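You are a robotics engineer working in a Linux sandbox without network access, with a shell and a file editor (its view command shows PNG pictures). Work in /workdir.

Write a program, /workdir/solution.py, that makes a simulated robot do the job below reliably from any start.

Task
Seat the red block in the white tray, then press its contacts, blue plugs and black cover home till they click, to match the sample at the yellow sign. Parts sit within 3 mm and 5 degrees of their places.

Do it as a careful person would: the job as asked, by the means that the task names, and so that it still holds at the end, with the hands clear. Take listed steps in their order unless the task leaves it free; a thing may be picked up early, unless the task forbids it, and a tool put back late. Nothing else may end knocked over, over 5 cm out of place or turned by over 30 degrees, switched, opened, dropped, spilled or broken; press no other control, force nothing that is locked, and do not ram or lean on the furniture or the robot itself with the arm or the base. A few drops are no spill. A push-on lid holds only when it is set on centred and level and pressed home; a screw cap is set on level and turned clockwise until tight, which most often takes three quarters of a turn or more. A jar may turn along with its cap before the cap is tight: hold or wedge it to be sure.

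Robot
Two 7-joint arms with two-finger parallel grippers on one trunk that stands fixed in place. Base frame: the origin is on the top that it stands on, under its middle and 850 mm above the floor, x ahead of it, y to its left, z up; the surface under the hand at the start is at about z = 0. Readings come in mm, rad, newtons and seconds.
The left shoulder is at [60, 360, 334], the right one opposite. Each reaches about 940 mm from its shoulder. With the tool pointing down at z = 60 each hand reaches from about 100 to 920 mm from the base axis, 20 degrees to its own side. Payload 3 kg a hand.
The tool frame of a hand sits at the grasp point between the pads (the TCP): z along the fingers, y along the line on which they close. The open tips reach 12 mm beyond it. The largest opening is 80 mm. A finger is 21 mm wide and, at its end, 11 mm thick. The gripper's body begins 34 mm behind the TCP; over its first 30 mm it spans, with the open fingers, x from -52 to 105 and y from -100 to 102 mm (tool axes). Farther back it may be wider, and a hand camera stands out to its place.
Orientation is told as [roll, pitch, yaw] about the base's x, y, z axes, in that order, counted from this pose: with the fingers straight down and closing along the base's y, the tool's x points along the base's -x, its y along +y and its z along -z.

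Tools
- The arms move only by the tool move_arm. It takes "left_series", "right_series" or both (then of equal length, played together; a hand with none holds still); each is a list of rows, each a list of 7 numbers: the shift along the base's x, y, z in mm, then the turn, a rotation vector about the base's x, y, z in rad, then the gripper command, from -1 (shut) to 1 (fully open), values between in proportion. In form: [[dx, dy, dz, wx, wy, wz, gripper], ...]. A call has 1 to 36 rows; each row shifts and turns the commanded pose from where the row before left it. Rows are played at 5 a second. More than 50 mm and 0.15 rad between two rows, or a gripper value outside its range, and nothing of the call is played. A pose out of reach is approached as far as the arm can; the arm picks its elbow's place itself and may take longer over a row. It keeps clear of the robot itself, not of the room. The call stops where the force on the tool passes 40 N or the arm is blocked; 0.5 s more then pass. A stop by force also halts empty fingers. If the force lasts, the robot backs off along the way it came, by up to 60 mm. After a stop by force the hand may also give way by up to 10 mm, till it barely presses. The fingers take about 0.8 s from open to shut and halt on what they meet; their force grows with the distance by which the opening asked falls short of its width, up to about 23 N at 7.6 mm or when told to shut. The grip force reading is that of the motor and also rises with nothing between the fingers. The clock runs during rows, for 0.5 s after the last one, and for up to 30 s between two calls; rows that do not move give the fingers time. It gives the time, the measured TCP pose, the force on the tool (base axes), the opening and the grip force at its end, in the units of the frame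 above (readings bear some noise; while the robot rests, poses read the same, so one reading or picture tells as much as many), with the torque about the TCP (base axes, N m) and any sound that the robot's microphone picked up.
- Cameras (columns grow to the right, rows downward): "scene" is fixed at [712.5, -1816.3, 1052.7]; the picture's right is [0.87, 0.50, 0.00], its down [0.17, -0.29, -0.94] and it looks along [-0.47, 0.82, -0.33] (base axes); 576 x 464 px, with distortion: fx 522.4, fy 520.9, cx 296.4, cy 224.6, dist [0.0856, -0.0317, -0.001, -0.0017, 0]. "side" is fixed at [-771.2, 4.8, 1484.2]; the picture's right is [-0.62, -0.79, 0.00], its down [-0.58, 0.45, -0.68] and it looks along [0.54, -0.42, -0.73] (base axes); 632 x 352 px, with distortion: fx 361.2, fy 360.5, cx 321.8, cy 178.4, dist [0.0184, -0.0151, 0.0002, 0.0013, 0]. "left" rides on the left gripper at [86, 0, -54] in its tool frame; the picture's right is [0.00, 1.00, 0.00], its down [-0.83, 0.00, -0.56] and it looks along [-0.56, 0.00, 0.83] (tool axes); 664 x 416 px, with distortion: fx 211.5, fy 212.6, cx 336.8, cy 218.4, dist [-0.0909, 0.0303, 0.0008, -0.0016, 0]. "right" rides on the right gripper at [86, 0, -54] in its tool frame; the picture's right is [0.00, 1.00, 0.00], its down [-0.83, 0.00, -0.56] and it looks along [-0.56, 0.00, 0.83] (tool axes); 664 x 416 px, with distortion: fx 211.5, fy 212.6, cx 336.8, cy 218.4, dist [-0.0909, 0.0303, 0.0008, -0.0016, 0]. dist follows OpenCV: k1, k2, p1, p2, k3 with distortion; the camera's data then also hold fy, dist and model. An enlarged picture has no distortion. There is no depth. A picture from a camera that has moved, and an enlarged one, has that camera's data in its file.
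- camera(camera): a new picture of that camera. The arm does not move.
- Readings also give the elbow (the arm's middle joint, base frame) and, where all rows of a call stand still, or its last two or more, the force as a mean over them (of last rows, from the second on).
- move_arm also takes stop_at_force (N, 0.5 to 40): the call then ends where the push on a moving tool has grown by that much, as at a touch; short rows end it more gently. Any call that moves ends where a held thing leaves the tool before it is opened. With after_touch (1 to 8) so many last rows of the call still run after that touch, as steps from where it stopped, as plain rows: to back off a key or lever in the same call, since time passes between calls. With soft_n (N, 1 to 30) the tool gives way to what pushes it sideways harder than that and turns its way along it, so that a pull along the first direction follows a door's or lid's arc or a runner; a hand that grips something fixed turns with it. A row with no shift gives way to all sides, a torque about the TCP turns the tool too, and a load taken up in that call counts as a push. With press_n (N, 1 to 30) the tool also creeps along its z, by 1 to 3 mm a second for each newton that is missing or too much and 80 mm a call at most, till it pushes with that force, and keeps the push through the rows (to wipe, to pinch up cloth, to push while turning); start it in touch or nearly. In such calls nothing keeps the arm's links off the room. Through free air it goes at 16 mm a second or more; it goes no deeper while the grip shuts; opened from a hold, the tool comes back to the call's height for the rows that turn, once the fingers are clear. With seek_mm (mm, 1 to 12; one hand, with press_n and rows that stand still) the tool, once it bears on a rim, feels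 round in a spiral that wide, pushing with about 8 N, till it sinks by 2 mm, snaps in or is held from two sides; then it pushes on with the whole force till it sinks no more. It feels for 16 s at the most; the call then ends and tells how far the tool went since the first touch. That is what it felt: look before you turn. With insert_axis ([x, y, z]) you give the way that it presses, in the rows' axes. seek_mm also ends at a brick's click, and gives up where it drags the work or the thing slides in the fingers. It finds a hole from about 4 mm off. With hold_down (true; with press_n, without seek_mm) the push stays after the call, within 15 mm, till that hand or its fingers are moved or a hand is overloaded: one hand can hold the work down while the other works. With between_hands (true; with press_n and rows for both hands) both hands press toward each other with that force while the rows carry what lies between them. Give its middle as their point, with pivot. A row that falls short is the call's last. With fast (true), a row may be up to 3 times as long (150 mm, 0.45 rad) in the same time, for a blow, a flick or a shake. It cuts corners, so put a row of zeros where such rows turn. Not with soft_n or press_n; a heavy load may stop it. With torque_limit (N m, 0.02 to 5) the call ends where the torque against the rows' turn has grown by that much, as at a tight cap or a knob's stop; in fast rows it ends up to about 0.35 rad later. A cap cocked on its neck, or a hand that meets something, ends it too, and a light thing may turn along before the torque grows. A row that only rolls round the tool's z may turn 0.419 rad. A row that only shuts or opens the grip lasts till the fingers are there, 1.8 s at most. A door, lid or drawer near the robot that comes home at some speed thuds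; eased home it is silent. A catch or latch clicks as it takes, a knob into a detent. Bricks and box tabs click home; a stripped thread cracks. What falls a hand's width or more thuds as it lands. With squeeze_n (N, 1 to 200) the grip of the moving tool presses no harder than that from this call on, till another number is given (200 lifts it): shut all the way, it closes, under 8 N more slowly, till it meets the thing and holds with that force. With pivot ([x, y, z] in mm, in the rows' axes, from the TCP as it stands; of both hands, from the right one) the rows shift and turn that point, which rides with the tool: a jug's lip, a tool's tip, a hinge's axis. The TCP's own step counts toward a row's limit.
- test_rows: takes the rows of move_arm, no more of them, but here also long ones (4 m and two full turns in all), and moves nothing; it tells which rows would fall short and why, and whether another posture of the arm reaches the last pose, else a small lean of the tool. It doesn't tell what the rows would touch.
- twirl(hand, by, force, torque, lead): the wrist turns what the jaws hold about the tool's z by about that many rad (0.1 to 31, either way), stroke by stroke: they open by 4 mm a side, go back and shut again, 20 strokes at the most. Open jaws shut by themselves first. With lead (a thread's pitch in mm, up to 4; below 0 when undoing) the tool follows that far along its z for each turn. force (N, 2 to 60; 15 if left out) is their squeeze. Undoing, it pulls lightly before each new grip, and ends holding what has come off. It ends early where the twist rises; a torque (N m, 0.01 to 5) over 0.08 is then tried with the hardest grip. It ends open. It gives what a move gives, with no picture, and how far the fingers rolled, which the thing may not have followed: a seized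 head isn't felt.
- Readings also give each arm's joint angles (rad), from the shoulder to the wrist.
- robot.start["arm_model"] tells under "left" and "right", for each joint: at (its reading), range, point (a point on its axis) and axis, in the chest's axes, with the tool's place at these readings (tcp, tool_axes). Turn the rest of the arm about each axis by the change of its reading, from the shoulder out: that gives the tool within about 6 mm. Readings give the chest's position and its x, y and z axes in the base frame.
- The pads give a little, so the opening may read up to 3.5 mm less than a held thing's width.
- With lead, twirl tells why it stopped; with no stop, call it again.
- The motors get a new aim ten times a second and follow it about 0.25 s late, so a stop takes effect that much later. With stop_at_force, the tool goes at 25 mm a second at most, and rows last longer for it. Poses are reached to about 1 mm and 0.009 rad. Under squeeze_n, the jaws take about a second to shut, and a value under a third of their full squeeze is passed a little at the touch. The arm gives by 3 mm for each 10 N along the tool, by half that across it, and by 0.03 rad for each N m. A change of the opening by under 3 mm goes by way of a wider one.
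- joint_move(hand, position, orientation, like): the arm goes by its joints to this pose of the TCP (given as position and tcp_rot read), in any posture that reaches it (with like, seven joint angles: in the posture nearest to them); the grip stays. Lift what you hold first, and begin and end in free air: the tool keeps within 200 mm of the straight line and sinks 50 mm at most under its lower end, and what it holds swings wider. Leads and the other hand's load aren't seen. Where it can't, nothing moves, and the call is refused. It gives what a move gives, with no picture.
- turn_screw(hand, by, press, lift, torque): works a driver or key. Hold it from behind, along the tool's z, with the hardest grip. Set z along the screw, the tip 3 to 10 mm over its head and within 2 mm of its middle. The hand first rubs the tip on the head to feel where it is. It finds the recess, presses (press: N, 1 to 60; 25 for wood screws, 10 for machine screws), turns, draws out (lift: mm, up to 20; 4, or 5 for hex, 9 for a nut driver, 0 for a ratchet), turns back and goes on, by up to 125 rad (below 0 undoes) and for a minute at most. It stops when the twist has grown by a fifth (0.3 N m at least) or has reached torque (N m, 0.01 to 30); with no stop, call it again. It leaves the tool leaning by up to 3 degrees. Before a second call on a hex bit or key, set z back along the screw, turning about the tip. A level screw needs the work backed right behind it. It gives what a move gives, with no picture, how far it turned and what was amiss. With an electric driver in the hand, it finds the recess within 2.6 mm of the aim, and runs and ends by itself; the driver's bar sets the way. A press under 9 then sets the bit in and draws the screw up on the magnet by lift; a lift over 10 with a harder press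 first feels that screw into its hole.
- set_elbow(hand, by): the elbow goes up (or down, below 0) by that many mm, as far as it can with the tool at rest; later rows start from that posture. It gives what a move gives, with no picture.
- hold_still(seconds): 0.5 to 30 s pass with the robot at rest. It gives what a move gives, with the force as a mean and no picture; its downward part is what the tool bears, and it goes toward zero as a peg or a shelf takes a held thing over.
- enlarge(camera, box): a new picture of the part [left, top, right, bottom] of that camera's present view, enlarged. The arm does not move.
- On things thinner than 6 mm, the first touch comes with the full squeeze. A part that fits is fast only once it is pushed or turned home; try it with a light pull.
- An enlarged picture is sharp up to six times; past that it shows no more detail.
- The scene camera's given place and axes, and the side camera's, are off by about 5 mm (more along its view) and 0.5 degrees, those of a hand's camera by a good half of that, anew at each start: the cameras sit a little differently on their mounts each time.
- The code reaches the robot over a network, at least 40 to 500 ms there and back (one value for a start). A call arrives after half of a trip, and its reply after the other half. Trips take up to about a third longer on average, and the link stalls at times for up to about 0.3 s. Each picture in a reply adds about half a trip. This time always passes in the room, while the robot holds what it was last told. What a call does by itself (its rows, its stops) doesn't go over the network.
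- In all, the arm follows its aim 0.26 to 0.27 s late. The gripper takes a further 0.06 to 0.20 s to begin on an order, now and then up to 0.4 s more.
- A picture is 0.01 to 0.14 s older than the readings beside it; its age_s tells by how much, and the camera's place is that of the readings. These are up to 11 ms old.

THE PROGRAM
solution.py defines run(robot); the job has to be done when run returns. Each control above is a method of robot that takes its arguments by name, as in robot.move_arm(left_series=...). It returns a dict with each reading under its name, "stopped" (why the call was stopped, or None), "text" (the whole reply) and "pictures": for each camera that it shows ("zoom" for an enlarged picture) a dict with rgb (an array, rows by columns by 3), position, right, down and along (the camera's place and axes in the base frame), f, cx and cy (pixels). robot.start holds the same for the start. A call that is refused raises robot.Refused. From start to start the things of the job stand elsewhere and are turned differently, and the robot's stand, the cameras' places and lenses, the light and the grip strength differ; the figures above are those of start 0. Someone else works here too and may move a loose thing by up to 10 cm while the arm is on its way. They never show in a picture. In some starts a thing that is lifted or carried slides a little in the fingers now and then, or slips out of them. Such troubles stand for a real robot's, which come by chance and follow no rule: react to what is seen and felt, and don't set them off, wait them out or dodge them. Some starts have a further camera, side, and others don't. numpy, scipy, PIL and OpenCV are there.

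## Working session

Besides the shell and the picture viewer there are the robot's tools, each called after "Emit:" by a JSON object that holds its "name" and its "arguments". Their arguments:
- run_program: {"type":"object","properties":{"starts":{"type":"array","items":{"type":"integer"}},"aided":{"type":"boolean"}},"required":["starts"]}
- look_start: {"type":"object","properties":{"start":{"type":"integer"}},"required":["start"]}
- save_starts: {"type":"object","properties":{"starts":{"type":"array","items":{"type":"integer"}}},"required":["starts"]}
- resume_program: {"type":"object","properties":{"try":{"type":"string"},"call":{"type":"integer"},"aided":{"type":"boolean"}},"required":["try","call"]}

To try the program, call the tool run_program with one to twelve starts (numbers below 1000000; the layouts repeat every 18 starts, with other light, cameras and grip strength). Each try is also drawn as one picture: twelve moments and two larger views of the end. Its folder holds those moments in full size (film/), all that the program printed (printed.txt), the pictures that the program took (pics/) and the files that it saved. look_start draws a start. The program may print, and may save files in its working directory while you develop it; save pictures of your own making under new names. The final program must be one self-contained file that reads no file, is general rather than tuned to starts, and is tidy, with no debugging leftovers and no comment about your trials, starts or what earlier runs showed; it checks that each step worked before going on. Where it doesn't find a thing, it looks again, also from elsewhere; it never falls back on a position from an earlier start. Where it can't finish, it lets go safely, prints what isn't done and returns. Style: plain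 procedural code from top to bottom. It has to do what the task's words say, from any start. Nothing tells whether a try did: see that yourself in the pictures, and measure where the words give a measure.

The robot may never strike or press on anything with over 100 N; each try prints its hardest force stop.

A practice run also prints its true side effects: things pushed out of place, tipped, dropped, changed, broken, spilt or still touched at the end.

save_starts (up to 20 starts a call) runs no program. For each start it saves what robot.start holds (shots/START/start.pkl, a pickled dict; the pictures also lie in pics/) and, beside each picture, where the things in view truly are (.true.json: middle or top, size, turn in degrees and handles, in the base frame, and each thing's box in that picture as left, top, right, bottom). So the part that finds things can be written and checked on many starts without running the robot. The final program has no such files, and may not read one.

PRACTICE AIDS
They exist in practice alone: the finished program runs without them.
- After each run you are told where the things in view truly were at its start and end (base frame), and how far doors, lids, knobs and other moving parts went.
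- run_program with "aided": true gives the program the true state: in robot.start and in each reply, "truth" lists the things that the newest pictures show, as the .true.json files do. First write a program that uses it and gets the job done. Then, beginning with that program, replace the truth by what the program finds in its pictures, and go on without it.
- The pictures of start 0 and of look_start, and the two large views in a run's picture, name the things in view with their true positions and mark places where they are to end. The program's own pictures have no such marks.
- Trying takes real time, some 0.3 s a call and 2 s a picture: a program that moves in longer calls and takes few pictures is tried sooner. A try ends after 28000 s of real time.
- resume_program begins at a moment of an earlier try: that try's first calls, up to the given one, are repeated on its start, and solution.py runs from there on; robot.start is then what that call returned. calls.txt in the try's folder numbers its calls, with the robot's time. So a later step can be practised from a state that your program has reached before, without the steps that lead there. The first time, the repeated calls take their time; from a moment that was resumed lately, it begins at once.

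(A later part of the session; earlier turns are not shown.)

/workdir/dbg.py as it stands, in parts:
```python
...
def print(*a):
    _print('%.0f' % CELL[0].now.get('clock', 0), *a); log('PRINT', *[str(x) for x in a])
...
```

Emit:
{"name": "run_program", "arguments": {"starts": [9901,9904,9905,9906,9908,9910,9912,9914,9915,9916,9917,9918], "aided": false}}

```text
start 9901: the program ran to its end; ended at 504 s after 286 calls; force stops 0; side effects: none; picture: runs/050_start9901/film.png
truly, at the start (base frame, mm): white tray middle [491.0, -1.0, 12.0], turned 114.0 degrees; red block middle [571.0, -137.0, 12.0], turned -131.0 degrees; silver contact middle [436.0, -154.0, 21.0], turned -136.0 degrees; gold contact middle [388.0, 56.0, 21.0], turned -79.0 degrees; silver contact middle [283.0, -126.0, 21.0], turned 35.0 degrees; blue plug middle [264.0, 0.0, 19.0], turned -1.0 degrees; blue plug middle [218.0, -68.0, 19.0], turned 19.0 degrees; silver contact middle [379.0, -122.0, 21.0], turned 56.0 degrees; silver contact middle [310.0, -26.0, 21.0], turned 38.0 degrees; gold contact middle [331.0, 66.0, 21.0], turned -34.0 degrees; black cover middle [332.0, 140.0, 10.0], turned -135.0 degrees; hopper lid middle [539.0, -470.0, 140.0], turned to -0.0 degrees (shut 0.0, open 112.0); backlight button middle [653.0, -455.0, 34.0], slid to -0.0 (shut 0.0, open 4.0)
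truly, at the end (base frame, mm): white tray middle [491.0, -1.0, 12.0], turned 114.0 degrees; red block middle [492.0, -1.0, 27.0], turned 114.0 degrees; silver contact middle [519.0, -30.0, 44.0], turned -126.0 degrees; gold contact middle [465.0, 28.0, 44.0], turned -96.0 degrees; silver contact middle [498.0, 15.0, 44.0], turned 30.0 degrees; blue plug middle [488.0, 38.0, 42.0], turned -46.0 degrees; blue plug middle [496.0, -41.0, 42.0], turned 24.0 degrees; silver contact middle [475.0, 5.0, 44.0], turned 96.0 degrees; silver contact middle [486.0, -18.0, 44.0], turned 14.0 degrees; gold contact middle [508.0, -8.0, 44.0], turned -54.0 degrees; black cover middle [492.0, -1.0, 40.0], turned -65.0 degrees; hopper lid middle [539.0, -470.0, 140.0], turned to -0.0 degrees (shut 0.0, open 112.0); backlight button middle [653.0, -455.0, 34.0], slid to -0.0 (shut 0.0, open 4.0)
truly, parts that move: hopper lid turns from 0 (shut) to 112 (open) degrees: -0 at the start, -0 to -0 on the way, -0 at the end; backlight button slides from 0 (shut) to 4 (open) mm: -0 at the start, -0 to -0 on the way, -0 at the end
blue pin 5: it slipped out of the fingers
Done.

start 9904: the program ran to its end; ended at 541 s after 292 calls; force stops 0; side effects: none; picture: runs/050_start9904/film.png
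truly, at the start (base frame, mm): white tray middle [350.0, -232.0, 12.0], turned 167.0 degrees; red block middle [346.0, -447.0, 12.0], turned 77.0 degrees; silver contact middle [250.0, -343.0, 21.0], turned -62.0 degrees; gold contact middle [149.0, -70.0, 21.0], turned 9.0 degrees; silver contact middle [394.0, -351.0, 21.0], turned -26.0 degrees; blue plug middle [194.0, -92.0, 19.0], turned 66.0 degrees; blue plug middle [170.0, -12.0, 19.0], turned -164.0 degrees; silver contact middle [176.0, -261.0, 21.0], turned 126.0 degrees; silver contact middle [183.0, -163.0, 6.0], turned -94.0 degrees; gold contact middle [267.0, -115.0, 21.0], turned 86.0 degrees; black cover middle [362.0, -63.0, 10.0], turned 27.0 degrees; hopper lid middle [49.0, -613.0, 140.0], turned to -0.0 degrees (shut 0.0, open 112.0); contact rack middle [235.0, -170.0, 10.0], turned 90.0 degrees; backlight button middle [140.0, -683.0, 34.0], slid to -0.0 (shut 0.0, open 4.0)
truly, at the end (base frame, mm): white tray middle [350.0, -232.0, 12.0], turned 167.0 degrees; red block middle [351.0, -233.0, 27.0], turned 167.0 degrees; silver contact middle [360.0, -248.0, 44.0], turned 4.0 degrees; gold contact middle [366.0, -223.0, 44.0], turned -47.0 degrees; silver contact middle [390.0, -229.0, 44.0], turned -7.0 degrees; blue plug middle [317.0, -213.0, 42.0], turned 101.0 degrees; blue plug middle [385.0, -253.0, 42.0], turned 109.0 degrees; silver contact middle [341.0, -218.0, 44.0], turned 144.0 degrees; silver contact middle [336.0, -242.0, 44.0], turned -99.0 degrees; gold contact middle [311.0, -237.0, 44.0], turned 87.0 degrees; black cover middle [351.0, -233.0, 40.0], turned -13.0 degrees; hand press ram middle [470.0, 820.0, 153.0], slid to 0.0 (shut 0.0, open 22.0); steel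 stud middle [655.0, 770.0, 31.0], slid to 0.0 (shut 0.0, open 6.0)
truly, parts that move: hopper lid turns from 0 (shut) to 112 (open) degrees: -0 at the start, -0 to -0 on the way, -0 at the end; backlight button slides from 0 (shut) to 4 (open) mm: -0 at the start, -0 to -0 on the way, -0 at the end; steel stud slides from 0 (shut) to 6 (open) mm: 0 at the start, 0 to 0 on the way, 0 at the end; hand press lever turns from 0 (shut) to 72 (open) degrees: -0 at the start, -0 to -0 on the way, -0 at the end; hand press ram slides from 0 (shut) to 22 (open) mm: 0 at the start, 0 to 0 on the way, 0 at the end
Done.

start 9905: the program ran to its end; ended at 538 s after 302 calls; force stops 0; side effects: none; picture: runs/050_start9905/film.png
truly, at the start (base frame, mm): white tray middle [465.0, 61.0, 12.0], turned 132.0 degrees; red block middle [574.0, -87.0, 12.0], turned 4.0 degrees; silver contact middle [358.0, -185.0, 21.0], turned 128.0 degrees; gold contact middle [392.0, 32.0, 21.0], turned -87.0 degrees; silver contact middle [438.0, -13.0, 21.0], turned -102.0 degrees; blue plug middle [254.0, -81.0, 19.0], turned -124.0 degrees; silver contact middle [300.0, -79.0, 21.0], turned 57.0 degrees; silver contact middle [377.0, -134.0, 21.0], turned -173.0 degrees; gold contact middle [357.0, 56.0, 21.0], turned -123.0 degrees; black cover middle [343.0, 138.0, 10.0], turned -124.0 degrees; hopper lid middle [539.0, -470.0, 140.0], turned to -0.0 degrees (shut 0.0, open 112.0); backlight button middle [653.0, -455.0, 34.0], slid to -0.0 (shut 0.0, open 4.0); bent pin middle [419.0, -556.0, 110.0], turned 45.0 degrees; straight pin middle [415.0, -567.0, 110.0], turned 100.0 degrees; straight pin middle [434.0, -581.0, 110.0], turned -177.0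 degrees; straight pin middle [408.0, -572.0, 110.0], turned 100.0 degrees
truly, at the end (base frame, mm): white tray middle [465.0, 61.0, 12.0], turned 132.0 degrees; red block middle [465.0, 61.0, 27.0], turned 132.0 degrees; silver contact middle [500.0, 42.0, 44.0], turned 142.0 degrees; gold contact middle [483.0, 61.0, 44.0], turned 14.0 degrees; silver contact middle [447.0, 62.0, 44.0], turned -148.0 degrees; blue plug middle [481.0, 25.0, 42.0], turned -172.0 degrees; blue plug middle [449.0, 97.0, 42.0], turned 56.0 degrees; silver contact middle [464.0, 44.0, 44.0], turned -35.0 degrees; silver contact middle [466.0, 79.0, 44.0], turned -149.0 degrees; gold contact middle [431.0, 81.0, 44.0], turned -36.0 degrees; black cover middle [465.0, 61.0, 40.0], turned -47.0 degrees; hopper lid middle [539.0, -470.0, 140.0], turned to -0.0 degrees (shut 0.0, open 112.0); backlight button middle [653.0, -455.0, 34.0], slid to -0.0 (shut 0.0, open 4.0)
truly, parts that move: hopper lid turns from 0 (shut) to 112 (open) degrees: -0 at the start, -0 to -0 on the way, -0 at the end; backlight button slides from 0 (shut) to 4 (open) mm: -0 at the start, -0 to -0 on the way, -0 at the end
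cover: it does not sit flat on the block
Done.

start 9906: the program ran to its end; ended at 563 s after 298 calls; force stops 0; side effects: none; picture: runs/050_start9906/film.png
truly, at the start (base frame, mm): white tray middle [434.0, 26.0, 12.0], turned 134.0 degrees; red block middle [558.0, -118.0, 12.0], turned -121.0 degrees; silver contact middle [432.0, -179.0, 21.0], turned -151.0 degrees; silver contact middle [356.0, -174.0, 21.0], turned 145.0 degrees; silver contact middle [516.0, -56.0, 21.0], turned -82.0 degrees; black cover middle [338.0, 121.0, 10.0], turned -125.0 degrees; hopper lid middle [539.0, -470.0, 140.0], turned to -0.0 degrees (shut 0.0, open 112.0); backlight button middle [653.0, -455.0, 34.0], slid to -0.0 (shut 0.0, open 4.0); bent pin middle [419.0, -556.0, 110.0], turned 45.0 degrees; straight pin middle [451.0, -572.0, 110.0], turned 21.0 degrees; straight pin middle [439.0, -568.0, 110.0], turned 63.0 degrees; contact rack middle [357.0, -25.0, 10.0], turned 135.0 degrees; straight pin middle [430.0, -572.0, 110.0], turned 72.0 degrees; straight pin middle [415.0, -567.0, 110.0], turned 100.0 degrees; straight pin middle [423.0, -571.0, 110.0], turned 73.0 degrees; straight pin middle [434.0, -581.0, 110.0], turned -177.0 degrees
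truly, at the end (base frame, mm): white tray middle [434.0, 26.0, 12.0], turned 134.0 degrees; red block middle [435.0, 27.0, 27.0], turned 134.0 degrees; silver contact middle [434.0, 9.0, 44.0], turned -77.0 degrees; gold contact middle [452.0, 26.0, 44.0], turned -54.0 degrees; silver contact middle [435.0, 44.0, 44.0], turned 45.0 degrees; blue plug middle [418.0, 62.0, 42.0], turned 135.0 degrees; blue plug middle [452.0, -9.0, 42.0], turned 89.0 degrees; silver contact middle [417.0, 27.0, 44.0], turned 82.0 degrees; silver contact middle [470.0, 8.0, 44.0], turned -56.0 degrees; gold contact middle [400.0, 45.0, 44.0], turned -3.0 degrees; black cover middle [435.0, 27.0, 40.0], turned -46.0 degrees; hopper lid middle [539.0, -470.0, 140.0], turned to -0.0 degrees (shut 0.0, open 112.0); backlight button middle [653.0, -455.0, 34.0], slid to -0.0 (shut 0.0, open 4.0)
truly, parts that move: hopper lid turns from 0 (shut) to 112 (open) degrees: -0 at the start, -0 to -0 on the way, -0 at the end; backlight button slides from 0 (shut) to 4 (open) mm: -0 at the start, -0 to -0 on the way, -0 at the end
moving the cover aside: the fingers did not get down to it
Done.

start 9908: the program ran to its end; ended at 533 s after 286 calls; force stops 0; side effects: none; picture: runs/050_start9908/film.png
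truly, at the start (base frame, mm): white tray middle [499.0, 71.0, 12.0], turned 135.0 degrees; red block middle [594.0, -57.0, 12.0], turned -81.0 degrees; silver contact middle [539.0, -159.0, 21.0], turned 14.0 degrees; gold contact middle [330.0, -106.0, 21.0], turned 122.0 degrees; silver contact middle [463.0, -120.0, 21.0], turned -15.0 degrees; blue plug middle [386.0, 120.0, 19.0], turned -151.0 degrees; blue plug middle [324.0, -16.0, 19.0], turned -74.0 degrees; silver contact middle [449.0, 22.0, 21.0], turned 10.0 degrees; silver contact middle [548.0, -118.0, 21.0], turned -48.0 degrees; gold contact middle [355.0, 100.0, 21.0], turned -110.0 degrees; black cover middle [350.0, 222.0, 10.0], turned 123.0 degrees; hopper lid middle [574.0, -434.0, 140.0], turned to -0.0 degrees (shut 0.0, open 112.0); backlight button middle [688.0, -420.0, 34.0], slid to -0.0 (shut 0.0, open 4.0); contact rack middle [392.0, 11.0, 10.0], turned 135.0 degrees; bent pin middle [455.0, -521.0, 110.0], turned 45.0 degrees; straight pin middle [486.0, -536.0, 110.0], turned 21.0 degrees
truly, at the end (base frame, mm): white tray middle [499.0, 71.0, 12.0], turned 135.0 degrees; red block middle [499.0, 71.0, 27.0], turned 135.0 degrees; silver contact middle [534.0, 54.0, 44.0], turned 29.0 degrees; gold contact middle [516.0, 71.0, 44.0], turned -178.0 degrees; silver contact middle [499.0, 89.0, 44.0], turned -14.0 degrees; blue plug middle [481.0, 107.0, 42.0], turned 164.0 degrees; blue plug middle [517.0, 36.0, 42.0], turned -74.0 degrees; silver contact middle [481.0, 71.0, 44.0], turned 50.0 degrees; silver contact middle [499.0, 54.0, 44.0], turned -146.0 degrees; gold contact middle [463.0, 89.0, 44.0], turned -5.0 degrees; black cover middle [499.0, 71.0, 40.0],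 turned 136.0 degrees; hopper lid middle [574.0, -434.0, 140.0], turned to -0.0 degrees (shut 0.0, open 112.0); backlight button middle [688.0, -420.0, 34.0], slid to -0.0 (shut 0.0, open 4.0)
truly, parts that move: hopper lid turns from 0 (shut) to 112 (open) degrees: -0 at the start, -0 to -0 on the way, -0 at the end; backlight button slides from 0 (shut) to 4 (open) mm: -0 at the start, -0 to -0 on the way, -0 at the end
block: it slipped out of the fingers
Done.

start 9910: the program ran to its end; ended at 475 s after 266 calls; force stops 0; side effects: none; picture: runs/050_start9910/film.png
truly, at the start (base frame, mm): white tray middle [486.0, 23.0, 12.0], turned -143.0 degrees; red block middle [578.0, -119.0, 12.0], turned 100.0 degrees; silver contact middle [425.0, -163.0, 21.0], turned 67.0 degrees; gold contact middle [346.0, -13.0, 25.0], turned 135.0 degrees; silver contact middle [414.0, -81.0, 25.0], turned 135.0 degrees; blue plug middle [407.0, 55.0, 19.0], turned 84.0 degrees; silver contact middle [328.0, -112.0, 21.0], turned 160.0 degrees; silver contact middle [308.0, -50.0, 21.0], turned 41.0 degrees; gold contact middle [435.0, 79.0, 21.0], turned -137.0 degrees; black cover middle [363.0, 144.0, 10.0], turned -126.0 degrees; hopper lid middle [539.0, -470.0, 140.0], turned to -0.0 degrees (shut 0.0, open 112.0); contact rack middle [357.0, -25.0, 10.0], turned 135.0 degrees; backlight button middle [653.0, -455.0, 34.0], slid to -0.0 (shut 0.0, open 4.0); straight pin middle [423.0, -571.0, 110.0], turned 73.0 degrees; straight pin middle [434.0, -581.0, 110.0], turned -177.0 degrees; straight pin middle [434.0, -584.0, 110.0], turned -180.0 degrees
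truly, at the end (base frame, mm): white tray middle [486.0, 23.0, 12.0], turned -143.0 degrees; red block middle [486.0, 23.0, 27.0], turned -143.0 degrees; silver contact middle [503.0, 21.0, 44.0], turned 169.0 degrees; gold contact middle [464.0, -9.0, 44.0], turned 97.0 degrees; silver contact middle [508.0, 56.0, 44.0], turned 142.0 degrees; blue plug middle [523.0, 36.0, 42.0], turned -147.0 degrees; blue plug middle [448.0, 11.0, 42.0], turned 21.0 degrees; silver contact middle [483.0, 6.0, 44.0], turned 123.0 degrees; silver contact middle [468.0, 26.0, 44.0], turned 32.0 degrees; gold contact middle [488.0, 41.0, 44.0], turned 98.0 degrees; black cover middle [486.0, 23.0, 40.0], turned -143.0 degrees; hopper lid middle [539.0, -470.0, 140.0], turned to -0.0 degrees (shut 0.0, open 112.0); backlight button middle [653.0, -455.0, 34.0], slid to -0.0 (shut 0.0, open 4.0)
truly, parts that move: hopper lid turns from 0 (shut) to 112 (open) degrees: -0 at the start, -0 to -0 on the way, -0 at the end; backlight button slides from 0 (shut) to 4 (open) mm: -0 at the start, -0 to -0 on the way, -0 at the end
Done.

start 9912: the program ran to its end; ended at 466 s after 266 calls; force stops 0; side effects: none; picture: runs/050_start9912/film.png
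truly, at the start (base frame, mm): white tray middle [467.0, 36.0, 12.0], turned 139.0 degrees; red block middle [542.0, -104.0, 12.0], turned -125.0 degrees; silver contact middle [383.0, -191.0, 21.0], turned 150.0 degrees; gold contact middle [309.0, -36.0, 21.0], turned -2.0 degrees; silver contact middle [437.0, -36.0, 21.0], turned 76.0 degrees; blue plug middle [186.0, 105.0, 19.0], turned -72.0 degrees; silver contact middle [463.0, -64.0, 21.0], turned -175.0 degrees; silver contact middle [346.0, -102.0, 21.0], turned -75.0 degrees; gold contact middle [266.0, -86.0, 21.0], turned 104.0 degrees; black cover middle [337.0, 160.0, 10.0], turned -166.0 degrees; hopper lid middle [539.0, -470.0, 140.0], turned to -0.0 degrees (shut 0.0, open 112.0); backlight button middle [653.0, -455.0, 34.0], slid to -0.0 (shut 0.0, open 4.0); contact rack middle [357.0, -25.0, 10.0], turned 135.0 degrees; bent pin middle [419.0, -556.0, 110.0], turned 45.0 degrees; straight pin middle [430.0, -572.0, 110.0], turned 72.0 degrees; straight pin middle [415.0, -567.0, 110.0], turned 100.0 degrees
truly, at the end (base frame, mm): white tray middle [467.0, 36.0, 12.0], turned 139.0 degrees; red block middle [467.0, 37.0, 27.0], turned 139.0 degrees; silver contact middle [504.0, 22.0, 44.0], turned -161.0 degrees; gold contact middle [430.0, 52.0, 44.0], turned 77.0 degrees; silver contact middle [466.0, 54.0, 44.0], turned 125.0 degrees; blue plug middle [487.0, 3.0, 42.0], turned -66.0 degrees; blue plug middle [447.0, 71.0, 42.0], turned -68.0 degrees; silver contact middle [468.0, 19.0, 44.0], turned 120.0 degrees; silver contact middle [449.0, 36.0, 44.0], turned -175.0 degrees; gold contact middle [485.0, 38.0, 44.0], turned -148.0 degrees; black cover middle [467.0, 37.0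, 40.0], turned 139.0 degrees; hopper lid middle [539.0, -470.0, 140.0], turned to -0.0 degrees (shut 0.0, open 112.0); backlight button middle [653.0, -455.0, 34.0], slid to -0.0 (shut 0.0, open 4.0)
truly, parts that move: hopper lid turns from 0 (shut) to 112 (open) degrees: -0 at the start, -0 to -0 on the way, -0 at the end; backlight button slides from 0 (shut) to 4 (open) mm: -0 at the start, -0 to -0 on the way, -0 at the end
Done.

start 9914: the program ran to its end; ended at 499 s after 291 calls; force stops 0; side effects: none; picture: runs/050_start9914/film.png
truly, at the start (base frame, mm): white tray middle [464.0, 42.0, 12.0], turned 137.0 degrees; red block middle [555.0, -94.0, 12.0], turned -110.0 degrees; silver contact middle [341.0, -140.0, 21.0], turned 87.0 degrees; gold contact middle [415.0, -9.0, 21.0], turned -32.0 degrees; silver contact middle [344.0, -70.0, 21.0], turned -154.0 degrees; blue plug middle [225.0, -9.0, 19.0], turned 134.0 degrees; blue plug middle [195.0, 62.0, 19.0], turned -113.0 degrees; silver contact middle [445.0, -52.0, 21.0], turned -72.0 degrees; silver contact middle [293.0, -60.0, 21.0], turned 60.0 degrees; gold contact middle [375.0, 26.0, 21.0], turned -24.0 degrees; black cover middle [337.0, 136.0, 10.0], turned -61.0 degrees; hopper lid middle [539.0, -470.0, 140.0], turned to -0.0 degrees (shut 0.0, open 112.0); backlight button middle [653.0, -455.0, 34.0], slid to -0.0 (shut 0.0, open 4.0); bent pin middle [419.0, -556.0, 110.0], turned 45.0 degrees; straight pin middle [451.0, -572.0, 110.0], turned 21.0 degrees; straight pin middle [439.0, -568.0, 110.0], turned 63.0 degrees
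truly, at the end (base frame, mm): white tray middle [464.0, 43.0, 12.0], turned 137.0 degrees; red block middle [464.0, 43.0, 27.0], turned 137.0 degrees; silver contact middle [447.0, 42.0, 44.0], turned 105.0 degrees; gold contact middle [428.0, 59.0, 44.0], turned 60.0 degrees; silver contact middle [464.0, 61.0, 44.0], turned -94.0 degrees; blue plug middle [483.0, 8.0, 42.0], turned 135.0 degrees; blue plug middle [445.0, 78.0, 42.0], turned -160.0 degrees; silver contact middle [500.0, 27.0, 44.0], turned -70.0 degrees; silver contact middle [465.0, 25.0, 44.0], turned 17.0 degrees; gold contact middle [482.0, 44.0, 44.0], turned 51.0 degrees; black cover middle [464.0, 43.0, 40.0], turned -43.0 degrees; hopper lid middle [539.0, -470.0, 140.0], turned to -0.0 degrees (shut 0.0, open 112.0); backlight button middle [653.0, -455.0, 34.0], slid to -0.0 (shut 0.0, open 4.0)
truly, parts that move: hopper lid turns from 0 (shut) to 112 (open) degrees: -0 at the start, -0 to -0 on the way, -0 at the end; backlight button slides from 0 (shut) to 4 (open) mm: -0 at the start, -0 to -0 on the way, -0 at the end
block: it is no longer where it was
Done.

start 9915: the program ran to its end; ended at 521 s after 279 calls; force stops 0; side effects: none; picture: runs/050_start9915/film.png
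truly, at the start (base frame, mm): white tray middle [456.0, 52.0, 12.0], turned 140.0 degrees; red block middle [578.0, -87.0, 12.0], turned -147.0 degrees; silver contact middle [461.0, -178.0, 21.0], turned -90.0 degrees; gold contact middle [289.0, -31.0, 6.0], turned 125.0 degrees; silver contact middle [545.0, -36.0, 21.0], turned 41.0 degrees; blue plug middle [319.0, -58.0, 19.0], turned -55.0 degrees; silver contact middle [391.0, -59.0, 25.0], turned 135.0 degrees; silver contact middle [322.0, 98.0, 21.0], turned -61.0 degrees; gold contact middle [483.0, -68.0, 21.0], turned -89.0 degrees; black cover middle [345.0, 172.0, 10.0], turned -59.0 degrees; hopper lid middle [539.0, -470.0, 140.0], turned to -0.0 degrees (shut 0.0, open 112.0); backlight button middle [653.0, -455.0, 34.0], slid to -0.0 (shut 0.0, open 4.0); straight pin middle [451.0, -572.0, 110.0], turned 21.0 degrees; bent pin middle [419.0, -556.0, 110.0], turned 45.0 degrees; straight pin middle [439.0, -568.0, 110.0], turned 63.0 degrees
truly, at the end (base frame, mm): white tray middle [456.0, 52.0, 12.0], turned 140.0 degrees; red block middle [456.0, 52.0, 27.0], turned 140.0 degrees; silver contact middle [458.0, 34.0, 44.0], turned -160.0 degrees; gold contact middle [419.0, 67.0, 44.0], turned 84.0 degrees; silver contact middle [493.0, 37.0, 44.0], turned 61.0 degrees; blue plug middle [436.0, 86.0, 42.0], turned -79.0 degrees; blue plug middle [477.0, 18.0, 42.0], turned 136.0 degrees; silver contact middle [455.0, 70.0, 44.0], turned 139.0 degrees; silver contact middle [439.0, 50.0, 44.0], turned -87.0 degrees; gold contact middle [474.0, 53.0, 44.0], turned 19.0 degrees; black cover middle [456.0, 52.0, 40.0], turned -40.0 degrees; hopper lid middle [539.0, -470.0, 140.0],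 turned to -0.0 degrees (shut 0.0, open 112.0); backlight button middle [653.0, -455.0, 34.0], slid to -0.0 (shut 0.0, open 4.0)
truly, parts that move: hopper lid turns from 0 (shut) to 112 (open) degrees: -0 at the start, -0 to -0 on the way, -0 at the end; backlight button slides from 0 (shut) to 4 (open) mm: -0 at the start, -0 to -0 on the way, -0 at the end
Done.

start 9916: the program ran to its end; ended at 441 s after 269 calls; force stops 0; side effects: none; picture: runs/050_start9916/film.png
truly, at the start (base frame, mm): white tray middle [483.0, 66.0, 12.0], turned 50.0 degrees; red block middle [599.0, -35.0, 12.0], turned -157.0 degrees; silver contact middle [508.0, -125.0, 21.0], turned 49.0 degrees; gold contact middle [381.0, 22.0, 25.0], turned 135.0 degrees; silver contact middle [435.0, -89.0, 21.0], turned 163.0 degrees; blue plug middle [414.0, 105.0, 19.0], turned 21.0 degrees; blue plug middle [301.0, 75.0, 23.0], turned 111.0 degrees; silver contact middle [525.0, -3.0, 21.0], turned 51.0 degrees; silver contact middle [372.0, -28.0, 21.0], turned -1.0 degrees; gold contact middle [461.0, 164.0, 21.0], turned 15.0 degrees; black cover middle [341.0, 226.0, 10.0], turned -49.0 degrees; hopper lid middle [574.0, -434.0, 140.0], turned to -0.0 degrees (shut 0.0, open 112.0); contact rack middle [392.0, 11.0, 10.0], turned 135.0 degrees; backlight button middle [688.0, -420.0, 34.0], slid to -0.0 (shut 0.0, open 4.0)
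truly, at the end (base frame, mm): white tray middle [483.0, 66.0, 12.0], turned 50.0 degrees; red block middle [484.0, 66.0, 27.0], turned 50.0 degrees; silver contact middle [482.0, 84.0, 44.0], turned 24.0 degrees; gold contact middle [498.0, 103.0, 44.0], turned 125.0 degrees; silver contact middle [469.0, 30.0, 44.0], turned 168.0 degrees; blue plug middle [450.0, 45.0, 42.0], turned -19.0 degrees; blue plug middle [517.0, 87.0, 42.0], turned 113.0 degrees; silver contact middle [501.0, 68.0, 44.0], turned -21.0 degrees; silver contact middle [466.0, 65.0, 44.0], turned 93.0 degrees; gold contact middle [485.0, 49.0, 44.0], turned 5.0 degrees; black cover middle [484.0, 66.0, 40.0], turned -130.0 degrees; hopper lid middle [574.0, -434.0, 140.0], turned to -0.0 degrees (shut 0.0, open 112.0); backlight button middle [688.0, -420.0, 34.0], slid to -0.0 (shut 0.0, open 4.0)
truly, parts that move: hopper lid turns from 0 (shut) to 112 (open) degrees: -0 at the start, -0 to -0 on the way, -0 at the end; backlight button slides from 0 (shut) to 4 (open) mm: -0 at the start, -0 to -0 on the way, -0 at the end
Done.

start 9917: the program ran to its end; ended at 470 s after 271 calls; force stops 0; side effects: none; picture: runs/050_start9917/film.png
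truly, at the start (base frame, mm): white tray middle [477.0, -71.0, 12.0], turned 135.0 degrees; red block middle [632.0, -219.0, 12.0], turned -179.0 degrees; silver contact middle [485.0, -210.0, 21.0], turned -84.0 degrees; gold contact middle [386.0, -201.0, 21.0], turned -110.0 degrees; silver contact middle [473.0, -159.0, 21.0], turned 44.0 degrees; silver contact middle [340.0, -159.0, 21.0], turned -148.0 degrees; silver contact middle [421.0, -112.0, 21.0], turned 25.0 degrees; gold contact middle [385.0, -76.0, 21.0], turned 132.0 degrees; black cover middle [378.0, 21.0, 10.0], turned -146.0 degrees; hopper lid middle [539.0, -540.0, 140.0], turned to -0.0 degrees (shut 0.0, open 112.0); backlight button middle [653.0, -526.0, 34.0], slid to -0.0 (shut 0.0, open 4.0); bent pin middle [419.0, -627.0, 110.0], turned 45.0 degrees; straight pin middle [434.0, -652.0, 110.0], turned -177.0 degrees; straight pin middle [408.0, -643.0, 110.0], turned 100.0 degrees; straight pin middle [434.0, -655.0, 110.0], turned -180.0 degrees; straight pin middle [424.0, -663.0, 110.0], turned 158.0 degrees
truly, at the end (base frame, mm): white tray middle [477.0, -71.0, 12.0], turned 135.0 degrees; red block middle [477.0, -70.0, 27.0], turned 135.0 degrees; silver contact middle [459.0, -70.0, 44.0], turned -79.0 degrees; gold contact middle [494.0, -70.0, 44.0], turned -40.0 degrees; silver contact middle [477.0, -52.0, 44.0], turned 134.0 degrees; blue plug middle [495.0, -105.0, 42.0], turned -56.0 degrees; blue plug middle [459.0, -35.0, 42.0], turned 9.0 degrees; silver contact middle [512.0, -87.0, 44.0], turned -147.0 degrees; silver contact middle [477.0, -88.0, 44.0], turned 27.0 degrees; gold contact middle [441.0, -53.0, 44.0], turned -139.0 degrees; black cover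 middle [477.0, -70.0, 40.0], turned -45.0 degrees; hopper lid middle [539.0, -540.0, 140.0], turned to -0.0 degrees (shut 0.0, open 112.0); backlight button middle [653.0, -526.0, 34.0], slid to -0.0 (shut 0.0, open 4.0)
truly, parts that move: hopper lid turns from 0 (shut) to 112 (open) degrees: -0 at the start, -0 to -0 on the way, -0 at the end; backlight button slides from 0 (shut) to 4 (open) mm: -0 at the start, -0 to -0 on the way, -0 at the end
Done.

start 9918: the program ran to its end; ended at 611 s after 317 calls; force stops 0; side effects: none; picture: runs/050_start9918/film.png
truly, at the start (base frame, mm): white tray middle [415.0, 71.0, 12.0], turned -27.0 degrees; red block middle [563.0, -60.0, 12.0], turned -141.0 degrees; silver contact middle [505.0, -178.0, 21.0], turned 174.0 degrees; gold contact middle [323.0, -94.0, 21.0], turned 111.0 degrees; silver contact middle [414.0, -81.0, 25.0], turned 135.0 degrees; silver contact middle [478.0, -161.0, 21.0], turned 143.0 degrees; silver contact middle [401.0, -129.0, 21.0], turned 100.0 degrees; black cover middle [306.0, 226.0, 10.0], turned -55.0 degrees; hopper lid middle [539.0, -470.0, 140.0], turned to -0.0 degrees (shut 0.0, open 112.0); contact rack middle [357.0, -25.0, 10.0], turned 135.0 degrees; backlight button middle [653.0, -455.0, 34.0], slid to -0.0 (shut 0.0, open 4.0); straight pin middle [424.0, -592.0, 110.0], turned 158.0 degrees; straight pin middle [423.0, -600.0, 110.0], turned 179.0 degrees
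truly, at the end (base frame, mm): white tray middle [415.0, 71.0, 12.0], turned -27.0 degrees; red block middle [415.0, 71.0, 27.0], turned -27.0 degrees; silver contact middle [410.0, 88.0, 44.0], turned 112.0 degrees; gold contact middle [455.0, 65.0, 44.0], turned -8.0 degrees; silver contact middle [421.0, 54.0, 44.0], turned 154.0 degrees; blue plug middle [443.0, 43.0, 42.0], turned -142.0 degrees; blue plug middle [387.0, 99.0, 42.0], turned 52.0 degrees; silver contact middle [376.0, 77.0, 44.0], turned 172.0 degrees; silver contact middle [432.0, 77.0, 44.0], turned 88.0 degrees; gold contact middle [398.0, 65.0, 44.0], turned 15.0 degrees; black cover middle [415.0, 71.0, 40.0], turned -26.0 degrees; hopper lid middle [539.0, -470.0, 140.0], turned to -0.0 degrees (shut 0.0, open 112.0); backlight button middle [653.0, -455.0, 34.0], slid to -0.0 (shut 0.0, open 4.0)
truly, parts that move: hopper lid turns from 0 (shut) to 112 (open) degrees: -0 at the start, -0 to -0 on the way, -0 at the end; backlight button slides from 0 (shut) to 4 (open) mm: -0 at the start, -0 to -0 on the way, -0 at the end
gold pin 2: it slipped out of the fingers
Done.
```

```bash
cd /workdir && cmp final.py solution.py && echo same && wc -l solution.py && python3 -c "import ast;ast.parse(open('solution.py').read());print('ok')" && grep -nE "open\(|pickle|imwrite|truth|np\.save" solution.py; ls runs | tail -14; for d in runs/050_*; do echo "== $d"; cat $d/printed.txt | tail -8; done
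```

```text
same
1800 solution.py
ok
049_start9015
049_start9017
050_start9901
050_start9904
050_start9905
050_start9906
050_start9908
050_start9910
050_start9912
050_start9914
050_start9915
050_start9916
050_start9917
050_start9918
== runs/050_start9901
blue pin 5: it slipped out of the fingers
Done.
== runs/050_start9904
Done.
== runs/050_start9905
cover: it does not sit flat on the block
Done.
== runs/050_start9906
moving the cover aside: the fingers did not get down to it
Done.
== runs/050_start9908
block: it slipped out of the fingers
Done.
== runs/050_start9910
Done.
== runs/050_start9912
Done.
== runs/050_start9914
block: it is no longer where it was
Done.
== runs/050_start9915
Done.
== runs/050_start9916
Done.
== runs/050_start9917
Done.
== runs/050_start9918
gold pin 2: it slipped out of the fingers
Done.
```

View /workdir/runs/050_start9905/film.png

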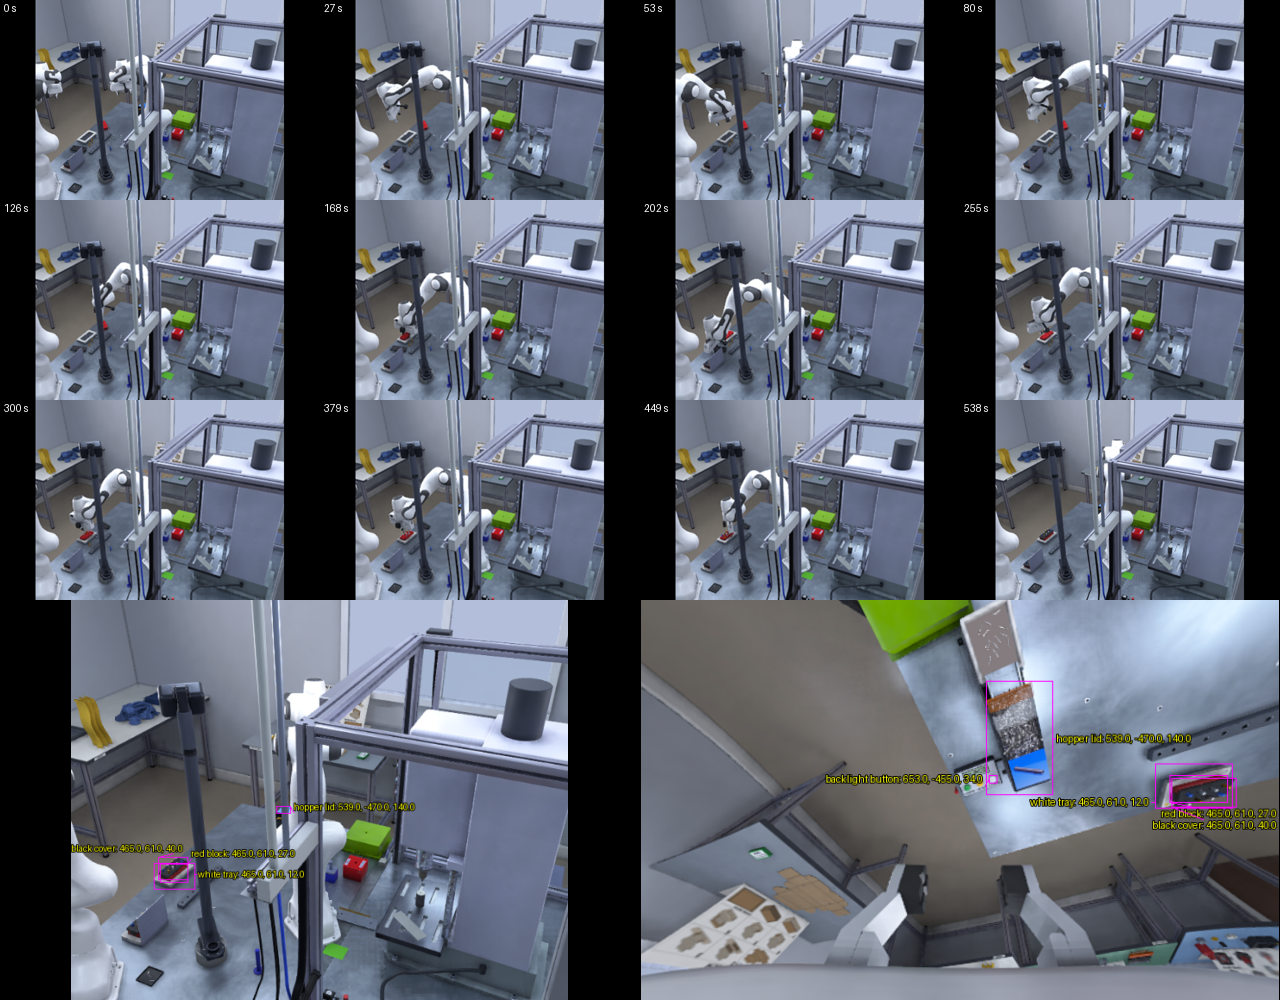

